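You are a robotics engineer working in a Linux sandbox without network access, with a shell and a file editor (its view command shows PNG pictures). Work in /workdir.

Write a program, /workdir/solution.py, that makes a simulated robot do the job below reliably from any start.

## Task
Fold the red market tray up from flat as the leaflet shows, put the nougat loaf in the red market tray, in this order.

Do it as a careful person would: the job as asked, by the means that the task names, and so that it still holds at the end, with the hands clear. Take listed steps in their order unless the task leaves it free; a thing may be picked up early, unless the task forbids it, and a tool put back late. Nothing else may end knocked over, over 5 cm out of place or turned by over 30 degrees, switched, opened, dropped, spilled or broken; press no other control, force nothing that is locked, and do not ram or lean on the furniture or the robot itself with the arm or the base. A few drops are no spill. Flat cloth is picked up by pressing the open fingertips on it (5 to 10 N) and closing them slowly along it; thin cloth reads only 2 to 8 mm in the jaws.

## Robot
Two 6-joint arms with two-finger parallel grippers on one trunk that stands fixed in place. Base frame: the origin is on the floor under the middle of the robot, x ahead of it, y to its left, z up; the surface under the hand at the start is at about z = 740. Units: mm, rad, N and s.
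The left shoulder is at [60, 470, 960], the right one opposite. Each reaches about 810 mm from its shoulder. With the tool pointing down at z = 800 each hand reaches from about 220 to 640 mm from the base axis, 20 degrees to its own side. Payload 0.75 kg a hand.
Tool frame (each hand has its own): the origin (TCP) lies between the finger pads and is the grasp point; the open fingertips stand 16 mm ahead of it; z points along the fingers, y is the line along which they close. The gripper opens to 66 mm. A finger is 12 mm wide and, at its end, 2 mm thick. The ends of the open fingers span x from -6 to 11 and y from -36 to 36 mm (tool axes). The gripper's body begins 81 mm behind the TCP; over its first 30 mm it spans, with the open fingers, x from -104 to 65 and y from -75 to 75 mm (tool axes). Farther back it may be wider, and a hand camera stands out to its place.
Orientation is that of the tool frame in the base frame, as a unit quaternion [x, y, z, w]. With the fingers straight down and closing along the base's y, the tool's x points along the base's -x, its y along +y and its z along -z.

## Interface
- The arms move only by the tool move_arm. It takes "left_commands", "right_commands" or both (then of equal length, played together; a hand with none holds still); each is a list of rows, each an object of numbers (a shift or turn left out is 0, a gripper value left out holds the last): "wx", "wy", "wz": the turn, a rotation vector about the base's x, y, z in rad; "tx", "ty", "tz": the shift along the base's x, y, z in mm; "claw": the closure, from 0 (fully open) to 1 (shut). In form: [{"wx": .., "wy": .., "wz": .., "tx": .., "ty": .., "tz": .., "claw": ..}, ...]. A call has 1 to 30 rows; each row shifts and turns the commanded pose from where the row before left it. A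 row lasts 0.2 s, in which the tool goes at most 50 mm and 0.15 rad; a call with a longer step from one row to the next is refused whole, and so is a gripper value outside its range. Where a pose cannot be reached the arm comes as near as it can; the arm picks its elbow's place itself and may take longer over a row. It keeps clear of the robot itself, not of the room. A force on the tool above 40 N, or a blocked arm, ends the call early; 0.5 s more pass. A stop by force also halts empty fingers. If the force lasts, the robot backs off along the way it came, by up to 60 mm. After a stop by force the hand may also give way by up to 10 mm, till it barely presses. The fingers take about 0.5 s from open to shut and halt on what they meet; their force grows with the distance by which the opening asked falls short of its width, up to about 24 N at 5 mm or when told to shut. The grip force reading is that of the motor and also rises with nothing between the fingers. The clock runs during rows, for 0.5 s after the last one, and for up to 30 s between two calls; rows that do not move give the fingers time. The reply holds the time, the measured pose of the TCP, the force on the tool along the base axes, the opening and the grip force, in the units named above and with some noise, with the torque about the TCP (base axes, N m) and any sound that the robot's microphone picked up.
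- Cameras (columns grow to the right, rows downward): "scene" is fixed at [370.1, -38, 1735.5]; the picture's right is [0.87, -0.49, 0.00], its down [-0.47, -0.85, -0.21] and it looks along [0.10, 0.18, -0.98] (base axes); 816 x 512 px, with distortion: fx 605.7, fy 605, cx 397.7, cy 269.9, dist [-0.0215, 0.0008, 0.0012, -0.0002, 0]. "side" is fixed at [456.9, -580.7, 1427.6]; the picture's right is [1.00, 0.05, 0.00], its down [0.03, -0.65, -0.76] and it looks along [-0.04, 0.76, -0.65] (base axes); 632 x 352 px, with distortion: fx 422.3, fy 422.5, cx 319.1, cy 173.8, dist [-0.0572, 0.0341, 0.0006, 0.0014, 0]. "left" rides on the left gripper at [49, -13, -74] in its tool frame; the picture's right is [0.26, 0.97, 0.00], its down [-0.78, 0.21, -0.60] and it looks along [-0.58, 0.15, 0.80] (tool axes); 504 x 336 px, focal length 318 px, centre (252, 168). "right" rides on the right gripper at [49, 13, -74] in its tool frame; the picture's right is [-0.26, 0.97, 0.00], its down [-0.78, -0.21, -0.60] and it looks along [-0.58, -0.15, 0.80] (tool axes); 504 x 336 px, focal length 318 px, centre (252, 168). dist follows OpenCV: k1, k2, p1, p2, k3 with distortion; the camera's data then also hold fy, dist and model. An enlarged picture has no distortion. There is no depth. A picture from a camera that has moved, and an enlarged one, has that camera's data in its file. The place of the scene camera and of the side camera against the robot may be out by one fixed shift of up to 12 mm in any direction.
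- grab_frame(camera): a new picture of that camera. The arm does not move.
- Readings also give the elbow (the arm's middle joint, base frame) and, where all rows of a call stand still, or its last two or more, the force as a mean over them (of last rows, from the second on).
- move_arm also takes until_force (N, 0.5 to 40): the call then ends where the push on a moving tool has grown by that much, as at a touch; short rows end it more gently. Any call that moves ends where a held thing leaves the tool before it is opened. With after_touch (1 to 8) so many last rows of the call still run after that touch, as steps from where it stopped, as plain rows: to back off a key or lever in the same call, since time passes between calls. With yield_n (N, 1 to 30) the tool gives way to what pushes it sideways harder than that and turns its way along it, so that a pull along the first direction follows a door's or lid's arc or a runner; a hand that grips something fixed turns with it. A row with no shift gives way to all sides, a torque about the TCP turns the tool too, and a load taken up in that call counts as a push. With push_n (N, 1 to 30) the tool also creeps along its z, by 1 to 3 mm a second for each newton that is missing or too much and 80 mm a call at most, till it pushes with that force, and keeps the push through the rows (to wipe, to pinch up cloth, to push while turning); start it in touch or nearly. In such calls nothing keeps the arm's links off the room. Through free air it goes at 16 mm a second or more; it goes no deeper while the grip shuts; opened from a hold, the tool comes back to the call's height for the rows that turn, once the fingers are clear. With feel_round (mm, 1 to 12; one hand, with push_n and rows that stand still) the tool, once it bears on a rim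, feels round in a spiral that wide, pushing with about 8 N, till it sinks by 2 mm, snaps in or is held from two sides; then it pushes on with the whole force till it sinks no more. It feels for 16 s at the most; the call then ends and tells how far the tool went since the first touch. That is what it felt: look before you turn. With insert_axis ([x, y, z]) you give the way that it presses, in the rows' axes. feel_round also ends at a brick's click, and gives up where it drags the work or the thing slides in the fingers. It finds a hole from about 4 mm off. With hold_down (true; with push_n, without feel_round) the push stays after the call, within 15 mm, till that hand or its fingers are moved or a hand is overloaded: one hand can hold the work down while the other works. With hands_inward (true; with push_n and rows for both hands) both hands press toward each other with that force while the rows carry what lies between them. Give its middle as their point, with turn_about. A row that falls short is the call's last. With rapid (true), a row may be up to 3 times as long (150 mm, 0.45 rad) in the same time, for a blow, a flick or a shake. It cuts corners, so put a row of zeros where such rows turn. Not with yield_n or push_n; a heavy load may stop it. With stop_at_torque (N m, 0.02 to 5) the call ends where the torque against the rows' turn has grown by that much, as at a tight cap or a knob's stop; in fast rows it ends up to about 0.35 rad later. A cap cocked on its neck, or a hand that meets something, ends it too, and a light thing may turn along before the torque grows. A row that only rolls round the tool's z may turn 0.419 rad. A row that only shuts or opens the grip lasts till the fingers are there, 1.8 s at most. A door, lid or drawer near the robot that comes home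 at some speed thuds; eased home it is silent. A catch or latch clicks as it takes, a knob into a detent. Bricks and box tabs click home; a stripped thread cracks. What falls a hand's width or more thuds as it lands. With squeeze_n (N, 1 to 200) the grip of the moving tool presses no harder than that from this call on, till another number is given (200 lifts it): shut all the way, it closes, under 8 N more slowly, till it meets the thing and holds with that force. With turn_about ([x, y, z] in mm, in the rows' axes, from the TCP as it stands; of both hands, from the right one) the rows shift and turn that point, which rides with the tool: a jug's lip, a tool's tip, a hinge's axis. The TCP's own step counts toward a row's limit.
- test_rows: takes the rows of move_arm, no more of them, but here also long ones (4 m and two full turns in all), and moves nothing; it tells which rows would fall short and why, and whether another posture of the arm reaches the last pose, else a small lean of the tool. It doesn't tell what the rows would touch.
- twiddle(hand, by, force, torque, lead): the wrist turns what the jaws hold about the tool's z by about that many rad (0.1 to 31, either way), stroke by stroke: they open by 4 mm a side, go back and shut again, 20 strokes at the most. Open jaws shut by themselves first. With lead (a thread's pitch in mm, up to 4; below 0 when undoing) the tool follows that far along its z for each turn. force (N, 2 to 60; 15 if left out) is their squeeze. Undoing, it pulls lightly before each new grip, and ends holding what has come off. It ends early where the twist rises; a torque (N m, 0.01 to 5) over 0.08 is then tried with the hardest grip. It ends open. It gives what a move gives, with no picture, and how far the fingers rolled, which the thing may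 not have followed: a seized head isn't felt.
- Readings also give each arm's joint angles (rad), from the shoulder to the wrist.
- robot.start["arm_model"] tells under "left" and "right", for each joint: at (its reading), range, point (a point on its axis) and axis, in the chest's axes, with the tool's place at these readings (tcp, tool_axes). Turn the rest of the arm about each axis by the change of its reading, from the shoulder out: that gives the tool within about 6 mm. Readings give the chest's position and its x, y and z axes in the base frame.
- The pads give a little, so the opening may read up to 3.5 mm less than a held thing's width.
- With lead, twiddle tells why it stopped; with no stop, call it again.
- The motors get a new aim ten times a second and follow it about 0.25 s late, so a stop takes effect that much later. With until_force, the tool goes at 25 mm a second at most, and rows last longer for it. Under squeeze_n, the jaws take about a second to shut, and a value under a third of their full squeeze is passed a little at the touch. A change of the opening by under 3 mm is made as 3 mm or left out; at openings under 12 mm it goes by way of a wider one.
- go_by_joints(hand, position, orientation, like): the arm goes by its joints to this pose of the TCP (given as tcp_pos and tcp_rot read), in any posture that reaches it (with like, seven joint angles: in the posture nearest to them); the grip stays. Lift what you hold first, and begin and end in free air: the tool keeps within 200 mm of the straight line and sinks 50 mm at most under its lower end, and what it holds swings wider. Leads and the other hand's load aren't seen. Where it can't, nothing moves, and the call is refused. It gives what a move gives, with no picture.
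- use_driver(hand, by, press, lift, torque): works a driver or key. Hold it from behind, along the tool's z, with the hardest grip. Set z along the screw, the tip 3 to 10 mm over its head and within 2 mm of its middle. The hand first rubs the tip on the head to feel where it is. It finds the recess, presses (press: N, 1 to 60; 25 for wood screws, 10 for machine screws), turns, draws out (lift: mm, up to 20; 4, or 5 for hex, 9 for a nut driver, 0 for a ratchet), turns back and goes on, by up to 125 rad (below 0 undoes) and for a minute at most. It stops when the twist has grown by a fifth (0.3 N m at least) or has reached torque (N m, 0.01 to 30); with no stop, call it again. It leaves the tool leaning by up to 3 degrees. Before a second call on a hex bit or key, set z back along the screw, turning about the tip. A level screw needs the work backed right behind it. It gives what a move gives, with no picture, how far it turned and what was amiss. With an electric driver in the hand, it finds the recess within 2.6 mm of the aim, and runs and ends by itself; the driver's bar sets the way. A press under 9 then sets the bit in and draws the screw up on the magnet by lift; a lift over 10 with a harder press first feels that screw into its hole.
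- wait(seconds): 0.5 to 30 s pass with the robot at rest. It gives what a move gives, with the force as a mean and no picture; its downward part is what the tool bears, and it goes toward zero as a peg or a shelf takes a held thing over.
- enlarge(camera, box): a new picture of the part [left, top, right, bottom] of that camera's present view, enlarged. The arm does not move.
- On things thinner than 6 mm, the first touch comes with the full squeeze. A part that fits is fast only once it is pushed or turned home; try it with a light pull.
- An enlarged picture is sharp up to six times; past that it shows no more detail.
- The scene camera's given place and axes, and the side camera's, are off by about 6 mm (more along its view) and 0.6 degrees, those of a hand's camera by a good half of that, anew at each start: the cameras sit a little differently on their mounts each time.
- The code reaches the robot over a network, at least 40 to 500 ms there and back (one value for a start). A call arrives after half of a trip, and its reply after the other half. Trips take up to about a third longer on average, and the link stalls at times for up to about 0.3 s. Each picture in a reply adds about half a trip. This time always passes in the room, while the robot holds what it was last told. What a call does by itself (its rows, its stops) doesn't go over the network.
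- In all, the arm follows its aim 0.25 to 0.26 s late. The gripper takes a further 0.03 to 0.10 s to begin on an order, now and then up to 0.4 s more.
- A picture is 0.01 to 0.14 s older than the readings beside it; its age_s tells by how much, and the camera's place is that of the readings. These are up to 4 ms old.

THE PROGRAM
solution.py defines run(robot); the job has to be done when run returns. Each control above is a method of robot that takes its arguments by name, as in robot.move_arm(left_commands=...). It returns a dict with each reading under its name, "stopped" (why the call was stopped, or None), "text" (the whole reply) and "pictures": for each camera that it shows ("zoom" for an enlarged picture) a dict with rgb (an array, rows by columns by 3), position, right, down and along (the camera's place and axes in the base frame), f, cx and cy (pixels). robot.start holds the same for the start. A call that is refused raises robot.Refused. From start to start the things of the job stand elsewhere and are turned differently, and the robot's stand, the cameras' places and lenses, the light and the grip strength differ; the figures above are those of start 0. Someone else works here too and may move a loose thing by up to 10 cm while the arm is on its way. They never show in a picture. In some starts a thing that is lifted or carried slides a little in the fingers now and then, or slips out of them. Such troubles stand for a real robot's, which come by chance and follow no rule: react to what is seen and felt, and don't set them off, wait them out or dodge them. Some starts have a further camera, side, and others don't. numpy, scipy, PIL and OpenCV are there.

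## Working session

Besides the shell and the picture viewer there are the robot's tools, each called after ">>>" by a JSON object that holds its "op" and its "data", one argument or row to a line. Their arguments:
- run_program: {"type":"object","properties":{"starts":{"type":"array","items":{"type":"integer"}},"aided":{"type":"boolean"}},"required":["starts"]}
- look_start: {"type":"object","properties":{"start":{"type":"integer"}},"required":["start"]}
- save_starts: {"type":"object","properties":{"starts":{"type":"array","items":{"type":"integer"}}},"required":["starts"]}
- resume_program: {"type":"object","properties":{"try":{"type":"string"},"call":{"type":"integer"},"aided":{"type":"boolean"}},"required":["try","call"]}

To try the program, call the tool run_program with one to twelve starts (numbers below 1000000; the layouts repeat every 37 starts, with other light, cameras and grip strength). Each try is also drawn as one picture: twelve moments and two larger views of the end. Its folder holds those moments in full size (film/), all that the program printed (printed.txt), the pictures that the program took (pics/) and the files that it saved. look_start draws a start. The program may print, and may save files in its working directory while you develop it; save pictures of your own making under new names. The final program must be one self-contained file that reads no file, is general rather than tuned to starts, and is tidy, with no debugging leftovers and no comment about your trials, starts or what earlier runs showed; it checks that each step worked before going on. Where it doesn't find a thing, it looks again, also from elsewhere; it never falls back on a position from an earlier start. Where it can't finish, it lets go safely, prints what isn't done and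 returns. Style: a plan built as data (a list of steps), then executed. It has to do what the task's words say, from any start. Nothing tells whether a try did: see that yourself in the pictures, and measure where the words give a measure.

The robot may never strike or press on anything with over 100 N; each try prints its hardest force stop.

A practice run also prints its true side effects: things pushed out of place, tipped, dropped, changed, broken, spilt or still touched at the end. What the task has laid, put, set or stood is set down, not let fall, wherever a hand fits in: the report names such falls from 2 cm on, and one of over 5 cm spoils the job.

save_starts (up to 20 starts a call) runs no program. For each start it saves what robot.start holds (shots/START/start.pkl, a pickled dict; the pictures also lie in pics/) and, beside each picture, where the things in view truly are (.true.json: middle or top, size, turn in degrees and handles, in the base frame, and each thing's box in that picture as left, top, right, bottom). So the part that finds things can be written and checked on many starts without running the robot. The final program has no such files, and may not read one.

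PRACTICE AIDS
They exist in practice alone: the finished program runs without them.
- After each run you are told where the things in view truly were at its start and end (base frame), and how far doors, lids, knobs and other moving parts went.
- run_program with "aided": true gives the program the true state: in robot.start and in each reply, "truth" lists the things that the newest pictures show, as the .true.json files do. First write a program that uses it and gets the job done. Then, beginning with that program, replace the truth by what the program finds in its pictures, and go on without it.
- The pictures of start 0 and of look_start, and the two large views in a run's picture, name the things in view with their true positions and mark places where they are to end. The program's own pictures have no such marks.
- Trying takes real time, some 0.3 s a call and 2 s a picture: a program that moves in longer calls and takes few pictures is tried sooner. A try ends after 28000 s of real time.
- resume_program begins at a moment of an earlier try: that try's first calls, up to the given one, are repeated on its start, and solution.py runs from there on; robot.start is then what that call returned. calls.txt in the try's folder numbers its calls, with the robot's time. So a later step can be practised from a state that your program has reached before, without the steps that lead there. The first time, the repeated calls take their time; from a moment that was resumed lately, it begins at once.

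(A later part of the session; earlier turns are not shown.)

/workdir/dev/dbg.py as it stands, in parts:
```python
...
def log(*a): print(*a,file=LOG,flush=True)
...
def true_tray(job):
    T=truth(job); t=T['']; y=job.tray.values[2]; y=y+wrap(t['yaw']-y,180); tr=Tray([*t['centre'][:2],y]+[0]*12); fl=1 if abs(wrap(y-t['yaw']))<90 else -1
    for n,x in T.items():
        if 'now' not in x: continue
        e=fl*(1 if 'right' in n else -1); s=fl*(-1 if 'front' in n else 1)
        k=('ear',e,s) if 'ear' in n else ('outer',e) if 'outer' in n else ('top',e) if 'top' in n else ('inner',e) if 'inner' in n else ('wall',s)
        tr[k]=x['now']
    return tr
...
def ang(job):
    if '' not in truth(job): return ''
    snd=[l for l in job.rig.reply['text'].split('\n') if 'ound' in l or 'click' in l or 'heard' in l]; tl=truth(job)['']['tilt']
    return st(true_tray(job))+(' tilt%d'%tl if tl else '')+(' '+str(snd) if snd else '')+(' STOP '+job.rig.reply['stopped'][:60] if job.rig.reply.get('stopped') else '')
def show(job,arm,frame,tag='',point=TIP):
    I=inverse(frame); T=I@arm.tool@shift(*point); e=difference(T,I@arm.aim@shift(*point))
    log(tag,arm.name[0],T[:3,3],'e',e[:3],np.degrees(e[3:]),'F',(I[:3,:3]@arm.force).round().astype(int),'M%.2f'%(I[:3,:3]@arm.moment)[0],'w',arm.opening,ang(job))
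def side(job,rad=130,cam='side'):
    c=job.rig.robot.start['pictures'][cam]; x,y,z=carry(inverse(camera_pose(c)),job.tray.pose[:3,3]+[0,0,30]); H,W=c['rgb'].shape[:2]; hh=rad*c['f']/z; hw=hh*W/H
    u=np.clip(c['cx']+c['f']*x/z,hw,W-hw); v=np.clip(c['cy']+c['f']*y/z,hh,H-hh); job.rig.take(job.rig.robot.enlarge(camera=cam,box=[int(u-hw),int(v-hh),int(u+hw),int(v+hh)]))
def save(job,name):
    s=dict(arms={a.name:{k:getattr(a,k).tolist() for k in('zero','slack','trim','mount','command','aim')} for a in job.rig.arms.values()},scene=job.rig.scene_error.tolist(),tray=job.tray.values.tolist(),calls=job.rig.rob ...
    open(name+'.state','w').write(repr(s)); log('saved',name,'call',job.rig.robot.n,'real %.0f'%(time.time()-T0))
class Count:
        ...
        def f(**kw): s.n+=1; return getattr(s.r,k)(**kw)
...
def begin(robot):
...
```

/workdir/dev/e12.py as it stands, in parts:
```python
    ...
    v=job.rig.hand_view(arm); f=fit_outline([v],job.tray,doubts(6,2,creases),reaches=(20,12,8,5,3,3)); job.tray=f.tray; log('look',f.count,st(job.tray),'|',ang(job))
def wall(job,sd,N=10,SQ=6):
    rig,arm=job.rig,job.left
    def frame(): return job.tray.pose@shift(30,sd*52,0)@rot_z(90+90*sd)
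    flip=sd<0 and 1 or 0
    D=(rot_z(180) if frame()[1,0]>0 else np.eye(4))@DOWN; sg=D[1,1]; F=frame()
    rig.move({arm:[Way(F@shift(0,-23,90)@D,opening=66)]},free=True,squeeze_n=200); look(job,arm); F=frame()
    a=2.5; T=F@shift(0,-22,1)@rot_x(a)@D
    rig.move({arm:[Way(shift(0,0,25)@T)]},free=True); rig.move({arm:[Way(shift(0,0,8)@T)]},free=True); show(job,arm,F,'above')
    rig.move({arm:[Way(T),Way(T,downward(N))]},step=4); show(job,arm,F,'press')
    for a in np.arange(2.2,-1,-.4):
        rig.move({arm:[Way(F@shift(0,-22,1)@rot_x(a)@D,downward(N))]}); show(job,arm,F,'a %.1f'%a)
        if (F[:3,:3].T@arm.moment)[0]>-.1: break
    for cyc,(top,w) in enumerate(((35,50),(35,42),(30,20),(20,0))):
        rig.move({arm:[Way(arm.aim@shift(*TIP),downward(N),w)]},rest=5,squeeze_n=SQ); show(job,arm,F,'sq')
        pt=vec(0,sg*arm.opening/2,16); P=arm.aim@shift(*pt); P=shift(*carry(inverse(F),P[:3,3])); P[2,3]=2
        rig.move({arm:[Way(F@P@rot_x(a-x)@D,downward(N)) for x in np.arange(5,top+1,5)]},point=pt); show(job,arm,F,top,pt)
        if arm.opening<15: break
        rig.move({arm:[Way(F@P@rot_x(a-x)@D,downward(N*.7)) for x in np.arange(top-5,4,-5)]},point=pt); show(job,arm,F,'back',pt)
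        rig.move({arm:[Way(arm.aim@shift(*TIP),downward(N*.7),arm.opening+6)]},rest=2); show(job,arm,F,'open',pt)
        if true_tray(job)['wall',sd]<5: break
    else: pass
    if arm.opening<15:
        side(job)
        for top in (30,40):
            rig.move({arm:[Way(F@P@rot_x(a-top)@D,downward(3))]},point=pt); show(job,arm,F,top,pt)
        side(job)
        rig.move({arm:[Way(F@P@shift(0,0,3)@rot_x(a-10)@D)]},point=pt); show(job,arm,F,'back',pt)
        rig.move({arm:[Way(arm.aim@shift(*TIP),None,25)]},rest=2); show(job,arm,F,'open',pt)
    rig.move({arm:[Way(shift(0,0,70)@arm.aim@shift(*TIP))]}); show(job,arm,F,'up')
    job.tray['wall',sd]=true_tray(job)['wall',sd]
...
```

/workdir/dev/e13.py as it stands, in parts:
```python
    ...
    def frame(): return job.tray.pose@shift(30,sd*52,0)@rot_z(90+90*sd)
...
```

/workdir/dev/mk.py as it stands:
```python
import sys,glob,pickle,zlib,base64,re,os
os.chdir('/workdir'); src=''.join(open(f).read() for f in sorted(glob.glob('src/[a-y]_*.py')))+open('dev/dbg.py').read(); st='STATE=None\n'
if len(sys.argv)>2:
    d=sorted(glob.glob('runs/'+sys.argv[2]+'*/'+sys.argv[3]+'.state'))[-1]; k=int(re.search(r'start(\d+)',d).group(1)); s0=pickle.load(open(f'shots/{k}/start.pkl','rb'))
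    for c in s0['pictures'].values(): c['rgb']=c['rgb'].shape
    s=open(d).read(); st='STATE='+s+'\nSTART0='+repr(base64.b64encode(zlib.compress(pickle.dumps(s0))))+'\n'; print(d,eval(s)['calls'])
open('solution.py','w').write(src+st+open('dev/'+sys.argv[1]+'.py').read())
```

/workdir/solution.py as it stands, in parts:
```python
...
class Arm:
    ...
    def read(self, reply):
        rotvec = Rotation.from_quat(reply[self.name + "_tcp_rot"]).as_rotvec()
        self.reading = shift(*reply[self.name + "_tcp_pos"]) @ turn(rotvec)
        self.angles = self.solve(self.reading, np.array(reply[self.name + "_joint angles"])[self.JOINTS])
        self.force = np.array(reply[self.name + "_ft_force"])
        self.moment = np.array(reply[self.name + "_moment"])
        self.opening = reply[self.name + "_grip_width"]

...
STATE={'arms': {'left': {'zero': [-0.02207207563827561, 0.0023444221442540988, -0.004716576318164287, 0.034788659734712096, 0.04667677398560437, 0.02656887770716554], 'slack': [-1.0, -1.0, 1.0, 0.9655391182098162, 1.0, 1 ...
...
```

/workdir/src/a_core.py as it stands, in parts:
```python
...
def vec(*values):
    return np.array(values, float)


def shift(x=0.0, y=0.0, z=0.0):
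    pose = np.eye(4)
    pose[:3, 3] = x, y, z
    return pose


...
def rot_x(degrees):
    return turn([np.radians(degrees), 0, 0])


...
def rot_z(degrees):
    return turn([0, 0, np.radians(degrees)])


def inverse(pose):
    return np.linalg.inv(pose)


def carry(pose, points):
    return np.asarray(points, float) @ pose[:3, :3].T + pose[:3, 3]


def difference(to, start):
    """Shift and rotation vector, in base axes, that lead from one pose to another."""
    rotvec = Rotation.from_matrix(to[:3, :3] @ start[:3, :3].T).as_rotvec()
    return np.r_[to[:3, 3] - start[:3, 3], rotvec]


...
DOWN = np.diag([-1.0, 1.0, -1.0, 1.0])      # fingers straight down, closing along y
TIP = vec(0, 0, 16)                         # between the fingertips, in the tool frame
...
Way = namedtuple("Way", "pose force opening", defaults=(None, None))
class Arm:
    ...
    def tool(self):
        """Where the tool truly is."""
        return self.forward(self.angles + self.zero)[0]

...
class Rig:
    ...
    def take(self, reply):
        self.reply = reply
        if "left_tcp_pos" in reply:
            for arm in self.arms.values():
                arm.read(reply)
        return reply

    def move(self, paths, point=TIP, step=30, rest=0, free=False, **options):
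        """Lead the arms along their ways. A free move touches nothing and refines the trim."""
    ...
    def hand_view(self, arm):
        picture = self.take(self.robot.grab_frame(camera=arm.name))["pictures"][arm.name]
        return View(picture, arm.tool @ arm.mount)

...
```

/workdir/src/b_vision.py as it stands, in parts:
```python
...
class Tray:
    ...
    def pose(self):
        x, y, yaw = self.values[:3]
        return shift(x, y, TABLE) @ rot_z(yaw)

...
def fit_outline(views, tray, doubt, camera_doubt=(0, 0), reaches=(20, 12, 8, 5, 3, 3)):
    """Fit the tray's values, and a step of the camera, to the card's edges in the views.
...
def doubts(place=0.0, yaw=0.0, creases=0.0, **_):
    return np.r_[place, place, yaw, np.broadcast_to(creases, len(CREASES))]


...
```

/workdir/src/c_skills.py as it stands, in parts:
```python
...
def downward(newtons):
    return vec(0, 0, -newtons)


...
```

```bash
cd /workdir && dev/L
```

```text
runs/020_start1/
--- sd -1 N 20 SQ 6 a 1.4 [-0.78, -0.64, -0.66, -0.36, -0.15]
lev [  1.1 -18.7   0.1] roll 1.8 Fz 26 M -0.15 w 65.4 g 0.0 ang 0.5 [413. 127.]
sq [  1.3 -17.9   0.1] roll 1.6 Fz 27 M 0.63 w 61.0 g 5.2 ang 0.5 [414. 127.]
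sq [  1.4 -17.7   0.1] roll 1.6 Fz 26 M 0.79 w 60.8 g 3.8 ang 0.5 [414. 127.]
1 [ 1.6 12.2  0.6] roll 0.4 Fz 28 M 1.21 w 60.8 g 4.3 ang 1.9 [414. 127.]
2 [ 1.6 12.5  0.7] roll -0.9 Fz 27 M 1.18 w 60.6 g 4.2 ang 3.2 [414. 127.]
3.5 [ 1.6 12.6  0.8] roll -2.2 Fz 27 M 1.19 w 60.3 g 6.5 ang 4.9 [414. 127.]
5 [ 1.2 12.7  0.7] roll -3.2 Fz 26 M 1.19 w 60.3 g 7.2 ang 6.2 [414. 127.]
7 [ 1.5 12.7  0.9] roll -5.3 Fz 27 M 1.12 w 60.2 g 6.6 ang 8.9 [414. 127.]
10 [ 1.2 12.7  0.9] roll -7.9 Fz 25 M 1.10 w 60.1 g 5.3 ang 12.3 [414. 127.]
off [ 2.2 10.3 21.8] roll 1.9 Fz -3 M 0.09 w 65.9 g 0.0 ang 1.2 [414. 127.]
--- sd 1 N 20 SQ 6 a 1.7 [-0.63, -0.52, -0.52, 0.76]
lev [ -2.5 -20.4   0.2] roll 1.6 Fz 19 M 0.76 w 65.9 g 0.1 ang 0.3 [414. 127.]
sq [ -3.  -18.    0.2] roll 1.4 Fz 17 M 0.62 w 58.8 g 6.6 ang 0.4 [413. 127.]
sq [ -3.  -18.    0.2] roll 1.4 Fz 19 M 0.69 w 58.8 g 6.9 ang 0.4 [413. 127.]
1 [-2.9 11.3  0.9] roll 0.4 Fz 20 M 0.87 w 58.8 g 6.4 ang 1.8 [413. 127.]
2 [-2.8 11.2  1.1] roll -0.8 Fz 19 M 0.72 w 58.8 g 6.7 ang 3.1 [413. 127.]
3.5 [-2.7 11.2  1.2] roll -2.1 Fz 18 M 0.77 w 58.7 g 6.8 ang 4.8 [413. 127.]
5 [-2.8 11.1  1.1] roll -3.5 Fz 17 M 0.74 w 58.7 g 6.1 ang 6.6 [413. 127.]
7 [-2.8 11.2  1.2] roll -5.3 Fz 20 M 0.81 w 58.5 g 6.2 ang 8.7 [413. 127.]
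10 [-3.2 12.5  0.7] roll -8.2 Fz 16 M 0.47 w 53.8 g 0.1 ang 0.1 [412. 127.]
off [-0.2  8.2 21.7] roll 1.6 Fz -5 M 0.05 w 65.9 g 0.0 ang 0.1 [412. 128.]
--- sd -1 N 20 SQ 4 a 1.4 [-0.66, -0.71, -0.71, -0.67, 0.31]
lev [  1.9 -17.1  -0.3] roll 1.6 Fz 29 M 0.31 w 65.1 g 0.1 ang 1.2 [412. 128.]
sq [  1.8 -16.7  -0.2] roll 1.6 Fz 28 M 0.57 w 62.3 g 3.5 ang 1.2 [413. 128.]
sq [  1.8 -16.7  -0.2] roll 1.6 Fz 28 M 0.56 w 62.3 g 3.5 ang 1.2 [413. 128.]
1 [ 1.9 14.6  0.8] roll 0.3 Fz 28 M 1.27 w 62.4 g 3.9 ang 2.7 [413. 128.]
2 [ 2.1 14.6  0.9] roll -0.8 Fz 30 M 1.34 w 62.4 g 3.4 ang 3.3 [413. 128.]
3.5 [ 2.1 14.8  0.7] roll -2.0 Fz 30 M 1.31 w 61.9 g 1.8 ang 1.1 [413. 128.]
5 [ 2.1 18.   0.6] roll -3.6 Fz 34 M 1.15 w 55.3 g 2.7 ang 1.1 [413. 128.]
7 [ 2.  20.4  0.2] roll -4.9 Fz 32 M 1.15 w 49.6 g 2.9 ang 1.1 [414. 128.]
10 [ 2.1 20.5 -0. ] roll -7.3 Fz 30 M 1.08 w 49.1 g 1.5 ang 1.1 [414. 128.]
off [ 5.4 13.4 23.3] roll 1.8 Fz -4 M -0.12 w 65.9 g 0.0 ang 0.1 [423. 129.]
--- sd 1 N 20 SQ 10 a 2.0 [-0.65, -0.68, -0.03]
lev [ -0.8 -18.3   0.2] roll 1.7 Fz 23 M -0.03 w 65.5 g 0.0 ang 0.1 [423. 129.]
sq [ -0.8 -17.4   0.2] roll 1.7 Fz 24 M 0.81 w 60.8 g 9.5 ang 0.1 [422. 128.]
sq [ -0.9 -17.3   0.2] roll 1.7 Fz 24 M 0.79 w 60.8 g 9.3 ang 0.1 [422. 128.]
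1 [-1.  12.7  0.8] roll 0.2 Fz 21 M 0.84 w 60.8 g 9.6 ang 2.1 [422. 128.]
2 [-0.9 12.7  0.8] roll -0.8 Fz 23 M 0.87 w 60.8 g 9.3 ang 3.2 [422. 128.]
3.5 [-1.  12.9  1. ] roll -2.0 Fz 24 M 0.89 w 60.6 g 9.0 ang 5.1 [422. 128.]
5 [-0.9 12.7  1.1] roll -3.4 Fz 23 M 0.82 w 60.6 g 8.8 ang 6.8 [422. 128.]
7 [-1.1 12.8  1. ] roll -5.3 Fz 23 M 0.85 w 60.3 g 8.7 ang 9.1 [422. 128.]
10 [-1.1 12.9  1.1] roll -8.2 Fz 24 M 0.83 w 60.2 g 7.9 ang 13.0 [422. 128.]
off [ 1.7 12.  21.2] roll 2.2 Fz -4 M 0.12 w 65.7 g 0.0 ang 1.3 [422. 128.]
--- sd -1 N 12 SQ 4 a 1.7 [-0.52, -0.48, -0.48, 0.71]
lev [ -1.3 -19.    0.3] roll 1.5 Fz 16 M 0.71 w 65.2 g 0.1 ang 0.1 [422. 128.]
sq [ -1.4 -16.8   0.2] roll 1.5 Fz 18 M 0.61 w 60.5 g 3.1 ang 0.1 [422. 128.]
sq [ -1.4 -16.8   0.2] roll 1.5 Fz 16 M 0.61 w 60.5 g 3.0 ang 0.1 [422. 128.]
1 [-1.3 13.4  1. ] roll 0.3 Fz 18 M 0.86 w 60.5 g 3.5 ang 1.7 [422. 128.]
2 [-1.3 13.1  0.7] roll -0.7 Fz 19 M 0.90 w 60.5 g 3.5 ang 2.8 [422. 128.]
3.5 [-1.1 13.2  1.1] roll -2.0 Fz 18 M 0.86 w 60.5 g 2.8 ang 4.2 [422. 128.]
5 [-1.6 16.2  1. ] roll -3.3 Fz 20 M 0.73 w 51.2 g 1.8 ang 0.9 [423. 128.]
7 [-1.6 16.9  0.3] roll -5.0 Fz 21 M 0.80 w 49.0 g 1.9 ang 0.9 [424. 128.]
off [ 0.9  9.6 20.9] roll 1.4 Fz -3 M -0.16 w 65.9 g 0.1 ang -0.1 [431. 128.]
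```

```bash
cd /workdir
python3 - <<'E'
s=open('dev/e12.py').read()
s=s.replace("N=10,SQ=6","N=20,SQ=12").replace("a=2.5; T","a=3; T").replace("-22,1","-19,1").replace("np.arange(2.2,-1,-.4)","np.arange(2.4,-1,-.3)").replace("; show(job,arm,F,'a %.1f'%a)","").replace("[0]>-.1: break","[0]>-.2: break").replace("; show(job,arm,F,'above')","").replace("; show(job,arm,F,'press')","")
s=s.replace("((35,50),(35,42),(30,20),(20,0))","((35,48),(35,38),(30,15),(20,0))")
open('dev/e12.py','w').write(s)
E
python3 dev/mk.py e12 018 st1
```

```text
runs/018_start1/st1.state 38
```

>>> {"op": "resume_program", "data": {
  "try": "runs/018_start1",
  "call": 38,
  "aided": true
}}

```text
start 1: the program ran to its end; ended at 147 s after 39 calls; force stops 0; side effects: none; picture: runs/021_start1/film.png
truly, at the start (base frame, mm): red market tray middle [423.0, 8.0, 741.0], turned 100.0 degrees; nougat loaf middle [489.0, -341.0, 757.0], turned -178.0 degrees; red market tray inside top [419.0, 7.0, 742.0], turned 100.0 degrees; red market tray right back ear middle [331.0, 104.0, 741.0], turned to 0.0 degrees (shut 90.0, open 0.0); red market tray right outer wall middle [403.0, 121.0, 741.0], turned to 0.0 degrees (shut 90.0, open 0.0); red market tray right wall top middle [398.0, 146.0, 741.0], turned to -0.0 degrees (shut 90.0, open 0.0); red market tray right inner wall middle [394.0, 171.0, 741.0], turned to -0.0 degrees (shut 90.0, open 0.0); red market tray back wall middle [348.0, -5.0, 741.0], turned to -0.0 degrees (shut 90.0, open 0.0); red market tray right front ear middle [476.0, 130.0, 741.0], turned to 0.0 degrees (shut 90.0, open 0.0); red market tray front wall middle [497.0, 21.0, 741.0], turned to -0.0 degrees (shut 90.0, open 0.0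); red market tray left back ear middle [370.0, -114.0, 741.0], turned to 0.0 degrees (shut 90.0, open 0.0); red market tray left inner wall middle [452.0, -155.0, 741.0], turned to -0.0 degrees (shut 90.0, open 0.0); red market tray left wall top middle [448.0, -130.0, 741.0], turned to -0.0 degrees (shut 90.0, open 0.0); red market tray left outer wall middle [443.0, -105.0, 741.0], turned to 0.0 degrees (shut 90.0, open 0.0); red market tray left front ear middle [515.0, -88.0, 741.0], turned to -0.0 degrees (shut 90.0, open 0.0); leaflet middle [714.0, 13.0, 873.0], turned -74.0 degrees
truly, at the end (base frame, mm): red market tray middle [405.0, 128.0, 741.0], turned 98.0 degrees; nougat loaf middle [489.0, -341.0, 757.0], turned -178.0 degrees; red market tray inside top [401.0, 127.0, 742.0], turned 98.0 degrees; red market tray back wall middle [330.0, 118.0, 741.0], turned to 0.1 degrees (shut 90.0, open 0.0); red market tray right back ear middle [317.0, 228.0, 741.0], turned to 0.4 degrees (shut 90.0, open 0.0); red market tray right outer wall middle [390.0, 241.0, 741.0], turned to 0.3 degrees (shut 90.0, open 0.0); red market tray right wall top middle [387.0, 267.0, 741.0], turned to -0.0 degrees (shut 90.0, open 0.0); red market tray front wall middle [479.0, 138.0, 748.0], turned to 18.1 degrees (shut 90.0, open 0.0); red market tray left back ear middle [347.0, 8.0, 741.0], turned to 0.5 degrees (shut 90.0, open 0.0); red market tray right inner wall middle [383.0, 292.0, 741.0], turned to -0.0 degrees (shut 90.0, open 0.0); red market tray right front ear middle [463.0, 247.0, 748.0], turned to 0.1 degrees (shut 90.0, open 0.0); red market tray left outer wall middle [421.0, 14.0, 741.0], turned to 0.3 degrees (shut 90.0, open 0.0); red market tray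 left wall top middle [424.0, -11.0, 741.0], turned to -0.1 degrees (shut 90.0, open 0.0); red market tray left front ear middle [492.0, 28.0, 748.0], turned to 0.4 degrees (shut 90.0, open 0.0); red market tray left inner wall middle [428.0, -36.0, 741.0], turned to -0.1 degrees (shut 90.0, open 0.0); leaflet middle [714.0, 13.0, 873.0], turned -74.0 degrees
truly, parts that move: red market tray right back ear turns from 90 (shut) to 0 (open) degrees: 0 at the start, 0 to 0.4 on the way, 0.4 at the end; red market tray right outer wall turns from 90 (shut) to 0 (open) degrees: 0 at the start, 0 to 0.3 on the way, 0.3 at the end; red market tray right wall top turns from 90 (shut) to 0 (open) degrees: -0 at the start, -0 to -0 on the way, -0 at the end; red market tray right inner wall turns from 90 (shut) to 0 (open) degrees: -0 at the start, -0 to -0 on the way, -0 at the end; red market tray back wall turns from 90 (shut) to 0 (open) degrees: -0 at the start, -0 to 0.4 on the way, 0.1 at the end; red market tray right front ear turns from 90 (shut) to 0 (open) degrees: 0 at the start, 0 to 0.1 on the way, 0.1 at the end; red market tray front wall turns from 90 (shut) to 0 (open) degrees: -0 at the start, -0 to 42.9 on the way, 18.1 at the end; red market tray left back ear turns from 90 (shut) to 0 (open) degrees: 0 at the start, 0 to 0.5 on the way, 0.5 at the end
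```

```bash
cd /workdir && dev/L
```

```text
runs/021_start1/
look 73 @408,130/97  | @413,127/96 
sq l [ -0.3 -18.    0.1] e [-0.3  1.  -0.9] [-0.1 -0.1 -0. ] F [-5 -5 27] M0.90 w 58.9 @414,127/96 
35 l [-0.9 12.3  0.6] e [-0.9  1.9 -1.4] [2.  0.9 0.9] F [-3 -5 27] M0.43 w 55.4 @414,127/96 w-=42
back l [ 1.7 12.7  0.8] e [ 1.7  2.3 -1.2] [ 0.3 -0.5 -1. ] F [ 6  8 20] M0.43 w 48.4 @410,127/97 w-=3
open l [ 1.3 10.3  0.8] e [ 1.3 -0.1 -1.2] [ 0.5  0.  -0.4] F [ 3  2 17] M0.36 w 54.2 @409,127/97 w-=12
sq l [  1.  -17.4   1.8] e [ 1.   1.6 -1.8] [ 1.  -0.1 -0.3] F [-1  0 22] M0.57 w 49.7 @410,127/97 w-=12
35 l [0.3 6.5 0.9] e [ 0.3  0.7 -1.1] [1.8 1.5 1.5] F [-6 -6 27] M0.28 w 45.8 @409,127/97 w-=43
back l [1.8 6.  1.1] e [ 1.8  0.1 -0.9] [-0.1 -0.2  1.2] F [ 6  6 20] M0.46 w 43.5 @409,127/97 w-=19 tilt6
open l [2.  4.9 1.2] e [ 2.  -0.9 -0.8] [0.4 0.1 0.1] F [ 2  1 17] M0.41 w 49.6 @408,127/97 w-=17 tilt1
sq l [  2.  -17.9   1.7] e [ 2.   1.1 -1.6] [1.1 0.1 0.1] F [ 3  3 22] M0.44 w 44.7 @408,127/98 w-=17 tilt5
30 l [1.4 4.4 1.5] e [ 1.4  1.  -0.5] [1.4 0.4 0.9] F [-5 -7 25] M0.29 w 44.2 @408,127/98 w-=37
back l [1.8 4.1 1.1] e [ 1.8  0.8 -0.9] [-0.1 -0.3  0.9] F [ 5  6 19] M0.38 w 43.5 @408,127/98 w-=19 tilt6
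open l [1.8 3.1 1.3] e [ 1.8 -0.3 -0.7] [0.5 0.2 0.1] F [ 1  1 15] M0.34 w 49.4 @407,127/97 w-=17
sq l [  2.  -17.4   1.8] e [ 2.   1.6 -1.5] [ 1.  -0.2  0.1] F [ 4  4 22] M0.45 w 44.4 @408,127/98 w-=17 tilt1
20 l [1.7 4.7 1.3] e [ 1.7  1.5 -0.7] [1.6 0.3 0.1] F [-3 -4 26] M0.68 w 44.0 @408,127/98 w-=31
back l [1.9 4.3 0.9] e [ 1.9  1.1 -1.1] [-0.1 -0.5  0.3] F [ 7  7 20] M0.49 w 44.1 @408,127/97 w-=20 tilt3
open l [1.8 2.7 1.2] e [ 1.8 -0.5 -0.8] [ 0.5 -0.  -0.1] F [ 3  3 18] M0.39 w 50.0 @407,127/98 w-=18
up l [  4.  -21.   69.2] e [ 4. -2. -4.] [ 0.4  0.  -0.2] F [ 0  0 -4] M-0.09 w 50.1 @407,127/98 w-=18
look 94 @403,130/98 w-=18 | @407,127/98 w-=18
sq l [ -1.4 -15.8   0.2] e [-1.4  3.2 -0.8] [-0.4 -0.2  0.4] F [-4 -3 26] M0.85 w 60.9 @407,127/98 w-=18
35 l [-1.9 19.5 -1.7] e [-1.9  8.1 -3.7] [ 4.   0.8 -2.9] F [-1 -6 26] M0.40 w 47.6 @407,127/98 w-=18
back l [-1.7 19.5  0.8] e [-1.7  8.1 -1.2] [-0.  -0.9  0.7] F [ 5  6 18] M0.36 w 47.6 @406,127/98 w-=18
open l [-1.8 17.2  0.8] e [-1.8  5.7 -1.2] [ 0.6 -0.2  0.5] F [ 1  1 23] M0.42 w 53.3 @406,127/98 w-=18
up l [  0.2 -14.3  72.7] e [ 0.2  4.6 -1. ] [ 0.1 -0.1 -0.4] F [ 0  0 -4] M0.10 w 53.6 @405,128/98 w-=18
saved walls call 77 real 53
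```

```bash
cd /workdir
cat > dev/e14.py <<'E'
def look(job,arm,creases=0):
    v=job.rig.hand_view(arm); f=fit_outline([v],job.tray,doubts(6,2,creases),reaches=(20,12,8,5,3,3)); job.tray=f.tray
def pinch(job,arm,frame,crease,N,SQ,top,hold=0,gap=5,L=47):
    rig=job.rig; F=frame()
    D=(rot_z(180) if F[:2,0]@(arm.points[1]-F[:3,3])[:2]>0 else np.eye(4))@DOWN; sg=D[1,1]; y=33-L-gap
    rig.move({arm:[Way(F@shift(0,y,70)@D,opening=66)]},free=True,squeeze_n=200); look(job,arm); F=frame()
    a=3; T=F@shift(0,y,0)@rot_x(a)@D
    rig.move({arm:[Way(shift(0,0,10)@T)]},free=True)
    rig.move({arm:[Way(T),Way(T,downward(N))]},step=4); Ms=[]
    for a in np.arange(2.3,-1,-.35):
        rig.move({arm:[Way(F@shift(0,y,0)@rot_x(a)@D,downward(N))]}); Ms.append((F[:3,:3].T@arm.moment)[0])
        if Ms[-1]>-.01*N: break
    log('---',crease,'N',N,'SQ',SQ,'a %.1f'%a,np.round(Ms,2).tolist())
    def sh(tag,pt):
        T=inverse(F)@arm.tool@shift(*pt); e=np.degrees(difference(T,D)[3])
        log(tag,T[:3,3],'roll %.1f'%e,'Fz %.0f M %.2f w %.1f g %.1f'%(arm.force[2],(F[:3,:3].T@arm.moment)[0],arm.opening,rig.reply['left_gripper_force']),'ang %.1f'%true_tray(job)[crease],ang(job))
    rig.move({arm:[Way(arm.aim@shift(*TIP),downward(N),48)]},rest=5,squeeze_n=SQ); sh('sq',TIP)
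    pt=vec(0,sg*arm.opening/2,16); P=arm.aim@shift(*pt); P=shift(*carry(inverse(F),P[:3,3])); P[2,3]=1
    rig.move({arm:[Way(F@P@rot_x(a-x)@D,downward(N)) for x in np.linspace(0,top,int(top/2.5)+1)[1:]]},point=pt); sh(top,pt)
    if hold:
        rig.take(rig.robot.wait(seconds=hold)); sh('held',pt)
        rig.move({arm:[Way(F@P@rot_x(a-x)@D,downward(N)) for x in np.linspace(top,top/2,4)]},point=pt); top/=2
    rig.move({arm:[Way(F@P@rot_x(a-top)@D),Way(F@P@shift(0,0,3)@rot_x(a-top)@D,None,66),Way(F@P@shift(0,0,30)@rot_x(a-top)@D)]},point=pt); sh('off',pt)
    job.tray[crease]=true_tray(job)[crease]
def run(robot):
    job=begin(robot); rig,arm=job.rig,job.left
    pinch(job,arm,lambda:job.tray.pose@shift(30,-52,0),('wall',-1),20,12,10,30)
    pinch(job,arm,lambda:job.tray.pose@shift(88.5,68,0)@rot_z(90),('ear',1,1),14,7,35,L=48)
    pinch(job,arm,lambda:job.tray.pose@shift(142,0,0)@rot_z(90),('inner',1),18,10,35,L=46)
    side(job,200)
    for N,step,sgn in((8,4,1),(20,4,-1),(20,12,1),(8,12,-1)):
        tr=true_tray(job); F=tr.pose@shift(-2,4,0)@rot_z(0); D=rot_z(180)@DOWN; r=F[:3,3]-arm.points[1]; t=vec(-r[1],r[0],0)/np.linalg.norm(r[:2])*sgn
        rig.move({arm:[Way(F@shift(0,0,40)@D)]},free=True); rig.move({arm:[Way(F@shift(0,0,1)@D),Way(F@shift(0,0,1)@D,downward(N))]},step=8); p0=arm.tool[:3,3]
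        G=shift(*t*60)@F
        rig.move({arm:[Way(G@shift(0,0,1)@D,downward(N))]},step=step); log(N,step,'tool',(arm.tool[:3,3]-p0)@t,'blank',(true_tray(job).values[:2]-tr.values[:2])@t[:2],arm.force,'r',np.linalg.norm(r[:2]),'z',arm.tool[2,3]-756)
        rig.move({arm:[Way(arm.tool@shift(*TIP)),Way(shift(0,0,40)@arm.tool@shift(*TIP))]})
E
python3 dev/mk.py e14 018 st1
```

```text
runs/018_start1/st1.state 38
```

>>> {"op": "resume_program", "data": {
  "try": "runs/018_start1",
  "call": 38,
  "aided": true
}}

```text
start 1: the program ran to its end; ended at 205 s after 50 calls; force stops 1, the hardest at 40 N; side effects: none; picture: runs/022_start1/film.png
truly, at the start (base frame, mm): red market tray middle [423.0, 8.0, 741.0], turned 100.0 degrees; nougat loaf middle [489.0, -341.0, 757.0], turned -178.0 degrees; red market tray inside top [419.0, 7.0, 742.0], turned 100.0 degrees; red market tray right back ear middle [331.0, 104.0, 741.0], turned to 0.0 degrees (shut 90.0, open 0.0); red market tray right outer wall middle [403.0, 121.0, 741.0], turned to 0.0 degrees (shut 90.0, open 0.0); red market tray right wall top middle [398.0, 146.0, 741.0], turned to -0.0 degrees (shut 90.0, open 0.0); red market tray right inner wall middle [394.0, 171.0, 741.0], turned to -0.0 degrees (shut 90.0, open 0.0); red market tray back wall middle [348.0, -5.0, 741.0], turned to -0.0 degrees (shut 90.0, open 0.0); red market tray right front ear middle [476.0, 130.0, 741.0], turned to 0.0 degrees (shut 90.0, open 0.0); red market tray front wall middle [497.0, 21.0, 741.0], turned to -0.0 degrees (shut 90.0, open 0.0); red market tray left back ear middle [370.0, -114.0, 741.0], turned to 0.0 degrees (shut 90.0, open 0.0); red market tray left inner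 wall middle [452.0, -155.0, 741.0], turned to -0.0 degrees (shut 90.0, open 0.0); red market tray left wall top middle [448.0, -130.0, 741.0], turned to -0.0 degrees (shut 90.0, open 0.0); red market tray left outer wall middle [443.0, -105.0, 741.0], turned to 0.0 degrees (shut 90.0, open 0.0); red market tray left front ear middle [515.0, -88.0, 741.0], turned to -0.0 degrees (shut 90.0, open 0.0); leaflet middle [714.0, 13.0, 873.0], turned -74.0 degrees
truly, at the end (base frame, mm): red market tray middle [437.0, 121.0, 741.0], turned 93.0 degrees; nougat loaf middle [489.0, -341.0, 757.0], turned -178.0 degrees; red market tray inside top [433.0, 120.0, 742.0], turned 93.0 degrees; red market tray back wall middle [362.0, 117.0, 741.0], turned to 0.5 degrees (shut 90.0, open 0.0); red market tray front wall middle [513.0, 125.0, 741.0], turned to 0.5 degrees (shut 90.0, open 0.0); red market tray left outer wall middle [443.0, 6.0, 741.0], turned to 0.1 degrees (shut 90.0, open 0.0); red market tray right outer wall middle [431.0, 235.0, 741.0], turned to 0.1 degrees (shut 90.0, open 0.0); red market tray left back ear middle [369.0, 6.0, 742.0], turned to 0.9 degrees (shut 90.0, open 0.0); red market tray left front ear middle [517.0, 14.0, 741.0], turned to 0.4 degrees (shut 90.0, open 0.0); red market tray left wall top middle [445.0, -20.0, 741.0], turned to 0.0 degrees (shut 90.0, open 0.0); red market tray right back ear middle [358.0, 226.0, 747.0], turned to 15.8 degrees (shut 90.0, open 0.0); red market tray right front ear middle [505.0, 235.0, 741.0], turned to 0.1 degrees (shut 90.0, open 0.0); red market tray right wall top middle [430.0, 261.0, 741.0], turned to 0.7 degrees (shut 90.0, open 0.0); red market tray left inner wall middle [446.0, -45.0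, 741.0], turned to -0.0 degrees (shut 90.0, open 0.0); red market tray right inner wall middle [428.0, 285.0, 747.0], turned to 14.8 degrees (shut 90.0, open 0.0); leaflet middle [714.0, 13.0, 873.0], turned -74.0 degrees
truly, parts that move: red market tray right back ear turns from 90 (shut) to 0 (open) degrees: 0 at the start, 0 to 41 on the way, 15.8 at the end; red market tray right outer wall turns from 90 (shut) to 0 (open) degrees: 0 at the start, -0.2 to 0.6 on the way, 0.1 at the end; red market tray right wall top turns from 90 (shut) to 0 (open) degrees: -0 at the start, -0 to 3.2 on the way, 0.7 at the end; red market tray right inner wall turns from 90 (shut) to 0 (open) degrees: -0 at the start, -0 to 39.2 on the way, 14.8 at the end; red market tray back wall turns from 90 (shut) to 0 (open) degrees: -0 at the start, -0 to 0.6 on the way, 0.5 at the end; red market tray right front ear turns from 90 (shut) to 0 (open) degrees: 0 at the start, 0 to 0.1 on the way, 0.1 at the end; red market tray front wall turns from 90 (shut) to 0 (open) degrees: -0 at the start, -0 to 13.1 on the way, 0.5 at the end; red market tray left back ear turns from 90 (shut) to 0 (open) degrees: 0 at the start, 0 to 1 on the way, 0.9 at the end
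```

```bash
cd /workdir && dev/L
```

```text
runs/022_start1/
--- ('wall', -1) N 20 SQ 12 a 1.6 [-0.63, -0.64, 0.48]
sq [  1.  -18.5  -0.1] roll 1.6 Fz 26 M 0.78 w 59.6 g 9.8 ang 0.5 @414,127/96 
10 [ 1.3 11.3  1. ] roll -8.1 Fz 28 M 1.10 w 59.4 g 9.7 ang 12.9 @414,127/96 w-=13
held [ 1.4 11.2  1. ] roll -8.4 Fz 26 M 1.02 w 58.7 g 9.8 ang 13.1 @414,127/96 w-=13
off [ 0.4 10.1 32.8] roll -3.2 Fz -4 M 0.04 w 65.9 g 0.0 ang 0.3 @413,127/96 
--- ('ear', 1, 1) N 14 SQ 7 a 1.2 [-0.54, -0.52, -0.55, 0.25]
sq [  0.  -19.    0.3] roll 1.3 Fz 17 M 0.52 w 58.2 g 8.7 ang 0.2 @413,129/96 
35 [ 0.4 11.8  1. ] roll -31.7 Fz 22 M 0.36 w 55.2 g 4.3 ang 41.0 @413,129/96 e++=41
off [-1.4 10.  31.1] roll -33.1 Fz -3 M 0.17 w 65.9 g 0.1 ang 15.8 @414,125/96 e++=16
--- ('inner', 1) N 18 SQ 10 a 1.6 [-0.88, -0.41, 0.51]
sq [  1.7 -17.2   0.4] roll 1.3 Fz 21 M 0.64 w 56.8 g 7.5 ang -0.0 @414,126/96 e++=16
35 [ 1.6 13.   1. ] roll -30.6 Fz 28 M 0.30 w 53.5 g 7.8 ang 39.2 @414,126/96 e++=16 t+=3 i+=39
off [ 2.5 10.9 27.6] roll -33.9 Fz -4 M 0.12 w 65.9 g 0.0 ang 14.8 @415,120/96 e++=16 i+=15
8 4 tool 40.97979685783775 blank 38.89672855517261 [-7.2  0.7 10. ] r 497.5479862140527 z 1.5061954182616546
20 4 tool 5.757440727316459 blank 6.399529882945629 [-0.2 -0.9  5.5] r 503.2106688830815 z 1.4097809398055006
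20 12 tool 23.23998557148307 blank 20.888631163006067 [-10.4  -2.8  19.1] r 504.21746320934903 z 1.6333585768968533
8 12 tool 45.337754160351224 blank 42.79528255811054 [-1.6  5.   8. ] r 510.6684995849003 z 1.3782780117060156
```

```bash
cd /workdir
python3 - <<'E'
s=open('dev/e14.py').read()
a=s.index("    pt=vec(0,sg"); b=s.index("    rig.move({arm:[Way(F@P@rot_x(a-top)@D),")
s=s[:a]+"""    pt=vec(0,sg*arm.opening/2,16); P=arm.aim@shift(*pt); P=shift(*carry(inverse(F),P[:3,3])); P[2,3]=1
    if not top: rig.move({arm:[Way(arm.aim@shift(*TIP),downward(N),48)]},rest=5,squeeze_n=SQ); sh('sq',TIP)
    for x0 in range(0,top,5):
        rig.move({arm:[Way(F@P@rot_x(a-x)@D,downward(N)) for x in (x0+2.5,x0+5)]},point=pt); sh(x0+5,pt)
        if arm.opening<49.5: top=x0+5; break
"""+s[b:s.index("def run")]+"""def run(robot):
    job=begin(robot); rig,arm=job.rig,job.left
    for N,S in((10,10),(10,14),(14,20)): pinch(job,arm,lambda:job.tray.pose@shift(30,-52,0),('wall',-1),N,S,0)
    pinch(job,arm,lambda:job.tray.pose@shift(30,52,0)@rot_z(180),('wall',1),20,17,35)
    pinch(job,arm,lambda:job.tray.pose@shift(30,-52,0),('wall',-1),20,22,35)
    save(job,'pre')
"""
open('dev/e15.py','w').write(s)
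E
python3 dev/mk.py e15 018 st1
```

```text
runs/018_start1/st1.state 38
```

>>> {"op": "resume_program", "data": {
  "try": "runs/018_start1",
  "call": 38,
  "aided": true
}}

```text
start 1: the program ran to its end; ended at 174 s after 54 calls; force stops 0; side effects: none; picture: runs/023_start1/film.png
truly, at the start (base frame, mm): red market tray middle [423.0, 8.0, 741.0], turned 100.0 degrees; nougat loaf middle [489.0, -341.0, 757.0], turned -178.0 degrees; red market tray inside top [419.0, 7.0, 742.0], turned 100.0 degrees; red market tray right back ear middle [331.0, 104.0, 741.0], turned to 0.0 degrees (shut 90.0, open 0.0); red market tray right outer wall middle [403.0, 121.0, 741.0], turned to 0.0 degrees (shut 90.0, open 0.0); red market tray right wall top middle [398.0, 146.0, 741.0], turned to -0.0 degrees (shut 90.0, open 0.0); red market tray right inner wall middle [394.0, 171.0, 741.0], turned to -0.0 degrees (shut 90.0, open 0.0); red market tray back wall middle [348.0, -5.0, 741.0], turned to -0.0 degrees (shut 90.0, open 0.0); red market tray right front ear middle [476.0, 130.0, 741.0], turned to 0.0 degrees (shut 90.0, open 0.0); red market tray front wall middle [497.0, 21.0, 741.0], turned to -0.0 degrees (shut 90.0, open 0.0); red market tray left back ear middle [370.0, -114.0, 741.0], turned to 0.0 degrees (shut 90.0, open 0.0); red market tray left inner wall middle [452.0, -155.0, 741.0], turned to -0.0 degrees (shut 90.0, open 0.0); red market tray left wall top middle [448.0, -130.0, 741.0], turned to -0.0 degrees (shut 90.0, open 0.0); red market tray left outer wall middle [443.0, -105.0, 741.0], turned to 0.0 degrees (shut 90.0, open 0.0); red market tray left front ear middle [515.0, -88.0, 741.0], turned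 to -0.0 degrees (shut 90.0, open 0.0); leaflet middle [714.0, 13.0, 873.0], turned -74.0 degrees
truly, at the end (base frame, mm): red market tray middle [402.0, 127.0, 741.0], turned 97.0 degrees; nougat loaf middle [489.0, -341.0, 757.0], turned -178.0 degrees; red market tray inside top [398.0, 127.0, 742.0], turned 97.0 degrees; red market tray front wall middle [477.0, 137.0, 743.0], turned to 5.1 degrees (shut 90.0, open 0.0); red market tray right front ear middle [461.0, 246.0, 743.0], turned to 0.1 degrees (shut 90.0, open 0.0); red market tray right outer wall middle [387.0, 241.0, 741.0], turned to 0.2 degrees (shut 90.0, open 0.0); red market tray right wall top middle [384.0, 266.0, 741.0], turned to -0.0 degrees (shut 90.0, open 0.0); red market tray left front ear middle [489.0, 27.0, 743.0], turned to 0.4 degrees (shut 90.0, open 0.0); red market tray back wall middle [327.0, 117.0, 741.0], turned to 0.3 degrees (shut 90.0, open 0.0); red market tray right inner wall middle [381.0, 291.0, 741.0], turned to -0.0 degrees (shut 90.0, open 0.0); red market tray left outer wall middle [417.0, 13.0, 741.0], turned to 0.3 degrees (shut 90.0, open 0.0); red market tray right back ear middle [314.0, 227.0, 741.0], turned to 0.4 degrees (shut 90.0, open 0.0); red market tray left wall top middle [420.0, -12.0, 741.0], turned to -0.0 degrees (shut 90.0, open 0.0); red market tray left back ear middle [343.0, 8.0, 741.0], turned to 0.3 degrees (shut 90.0, open 0.0); red market tray left inner wall middle [423.0, -37.0, 741.0], turned to -0.1 degrees (shut 90.0, open 0.0); leaflet middle [714.0, 13.0, 873.0], turned -74.0 degrees
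truly, parts that move: red market tray right back ear turns from 90 (shut) to 0 (open) degrees: 0 at the start, 0 to 0.4 on the way, 0.4 at the end; red market tray right outer wall turns from 90 (shut) to 0 (open) degrees: 0 at the start, 0 to 0.3 on the way, 0.2 at the end; red market tray right wall top turns from 90 (shut) to 0 (open) degrees: -0 at the start, -0 to -0 on the way, -0 at the end; red market tray right inner wall turns from 90 (shut) to 0 (open) degrees: -0 at the start, -0 to -0 on the way, -0 at the end; red market tray back wall turns from 90 (shut) to 0 (open) degrees: -0 at the start, -0 to 11.5 on the way, 0.3 at the end; red market tray right front ear turns from 90 (shut) to 0 (open) degrees: 0 at the start, 0 to 0.1 on the way, 0.1 at the end; red market tray front wall turns from 90 (shut) to 0 (open) degrees: -0 at the start, -0 to 22.5 on the way, 5.1 at the end; red market tray left back ear turns from 90 (shut) to 0 (open) degrees: 0 at the start, 0 to 0.4 on the way, 0.3 at the end
```

```bash
cd /workdir && dev/L
```

```text
runs/023_start1/
--- ('wall', -1) N 10 SQ 10 a 1.2 [-0.35, -0.35, -0.28, 0.67]
sq [  0.1 -17.6   0.1] roll 1.7 Fz 16 M 0.38 w 59.4 g 9.2 ang 0.4 @414,127/96 
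sq [  0.1 -17.7   0.1] roll 1.7 Fz 14 M 0.35 w 59.4 g 9.1 ang 0.4 @414,127/96 
off [ 0.2 10.9 31.8] roll 1.6 Fz -4 M -0.09 w 65.9 g 0.0 ang 0.9 @413,127/96 
--- ('wall', -1) N 10 SQ 14 a 1.6 [-0.21, -0.25, 0.72]
sq [ -1.  -17.8   0.2] roll 1.6 Fz 17 M 0.67 w 58.5 g 12.2 ang 0.9 @414,127/96 
sq [ -1.  -17.8   0.2] roll 1.6 Fz 17 M 0.66 w 58.5 g 12.0 ang 1.0 @414,127/96 
off [-1.8  8.6 29.7] roll 1.5 Fz -2 M -0.12 w 65.9 g 0.1 ang 1.1 @411,127/97 
--- ('wall', -1) N 14 SQ 20 a 2.3 [0.59]
sq [ -0.6 -19.9   0.4] roll 1.6 Fz 19 M 0.39 w 52.4 g 13.0 ang 1.9 @411,127/97 w-=2
sq [ -0.5 -19.8   0.4] roll 1.6 Fz 18 M 0.45 w 52.4 g 13.0 ang 1.9 @411,127/97 w-=2
off [ 0.3  8.  27.9] roll 2.1 Fz -4 M -0.14 w 65.9 g 0.1 ang 1.3 @406,128/97 
--- ('wall', 1) N 20 SQ 17 a 1.9 [-0.4, 0.64]
sq [ -1.4 -19.1   0.1] roll 1.4 Fz 22 M 0.80 w 58.1 g 15.4 ang 0.4 @404,128/97 
5 [-1.6  9.8  1.2] roll -3.4 Fz 20 M 0.77 w 58.0 g 14.6 ang 6.6 @404,128/97 w+=7
10 [-1.5  7.1  0.5] roll -8.6 Fz 22 M 0.56 w 51.1 g 11.0 ang 11.5 @405,128/97 w+=12
15 [-1.7  8.4  0. ] roll -12.6 Fz 19 M 0.45 w 46.9 g 0.0 ang 0.3 @404,128/97 
off [-0.1  9.7 32.1] roll -13.1 Fz -4 M 0.05 w 65.9 g 0.1 ang 0.3 @410,127/97 
--- ('wall', -1) N 20 SQ 22 a 1.6 [-0.71, -0.71, 0.74]
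sq [ -0.  -18.1  -0.1] roll 1.6 Fz 24 M 0.72 w 59.5 g 18.1 ang 1.0 @411,127/97 
5 [-0.1 11.5  0.9] roll -3.6 Fz 28 M 1.14 w 59.4 g 17.9 ang 7.9 @411,127/97 w-=8
10 [-0.2 11.6  0.9] roll -8.3 Fz 27 M 1.09 w 58.9 g 19.1 ang 13.7 @411,127/97 w-=14
15 [0.2 9.7 0.2] roll -12.8 Fz 20 M 0.52 w 51.0 g 9.7 ang 17.3 @409,127/97 w-=17
20 [0.2 9.7 0.2] roll -17.4 Fz 20 M 0.49 w 50.7 g 8.8 ang 22.5 @409,127/97 w-=22
25 [ 0.4 11.9 -0.8] roll -21.7 Fz 20 M 0.37 w 46.2 g 0.0 ang 5.1 @408,127/98 w-=5
off [-0.  12.9 31.8] roll -23.4 Fz -4 M -0.04 w 65.9 g 0.1 ang 5.1 @402,127/97 w-=5
saved pre call 92 real 68
```

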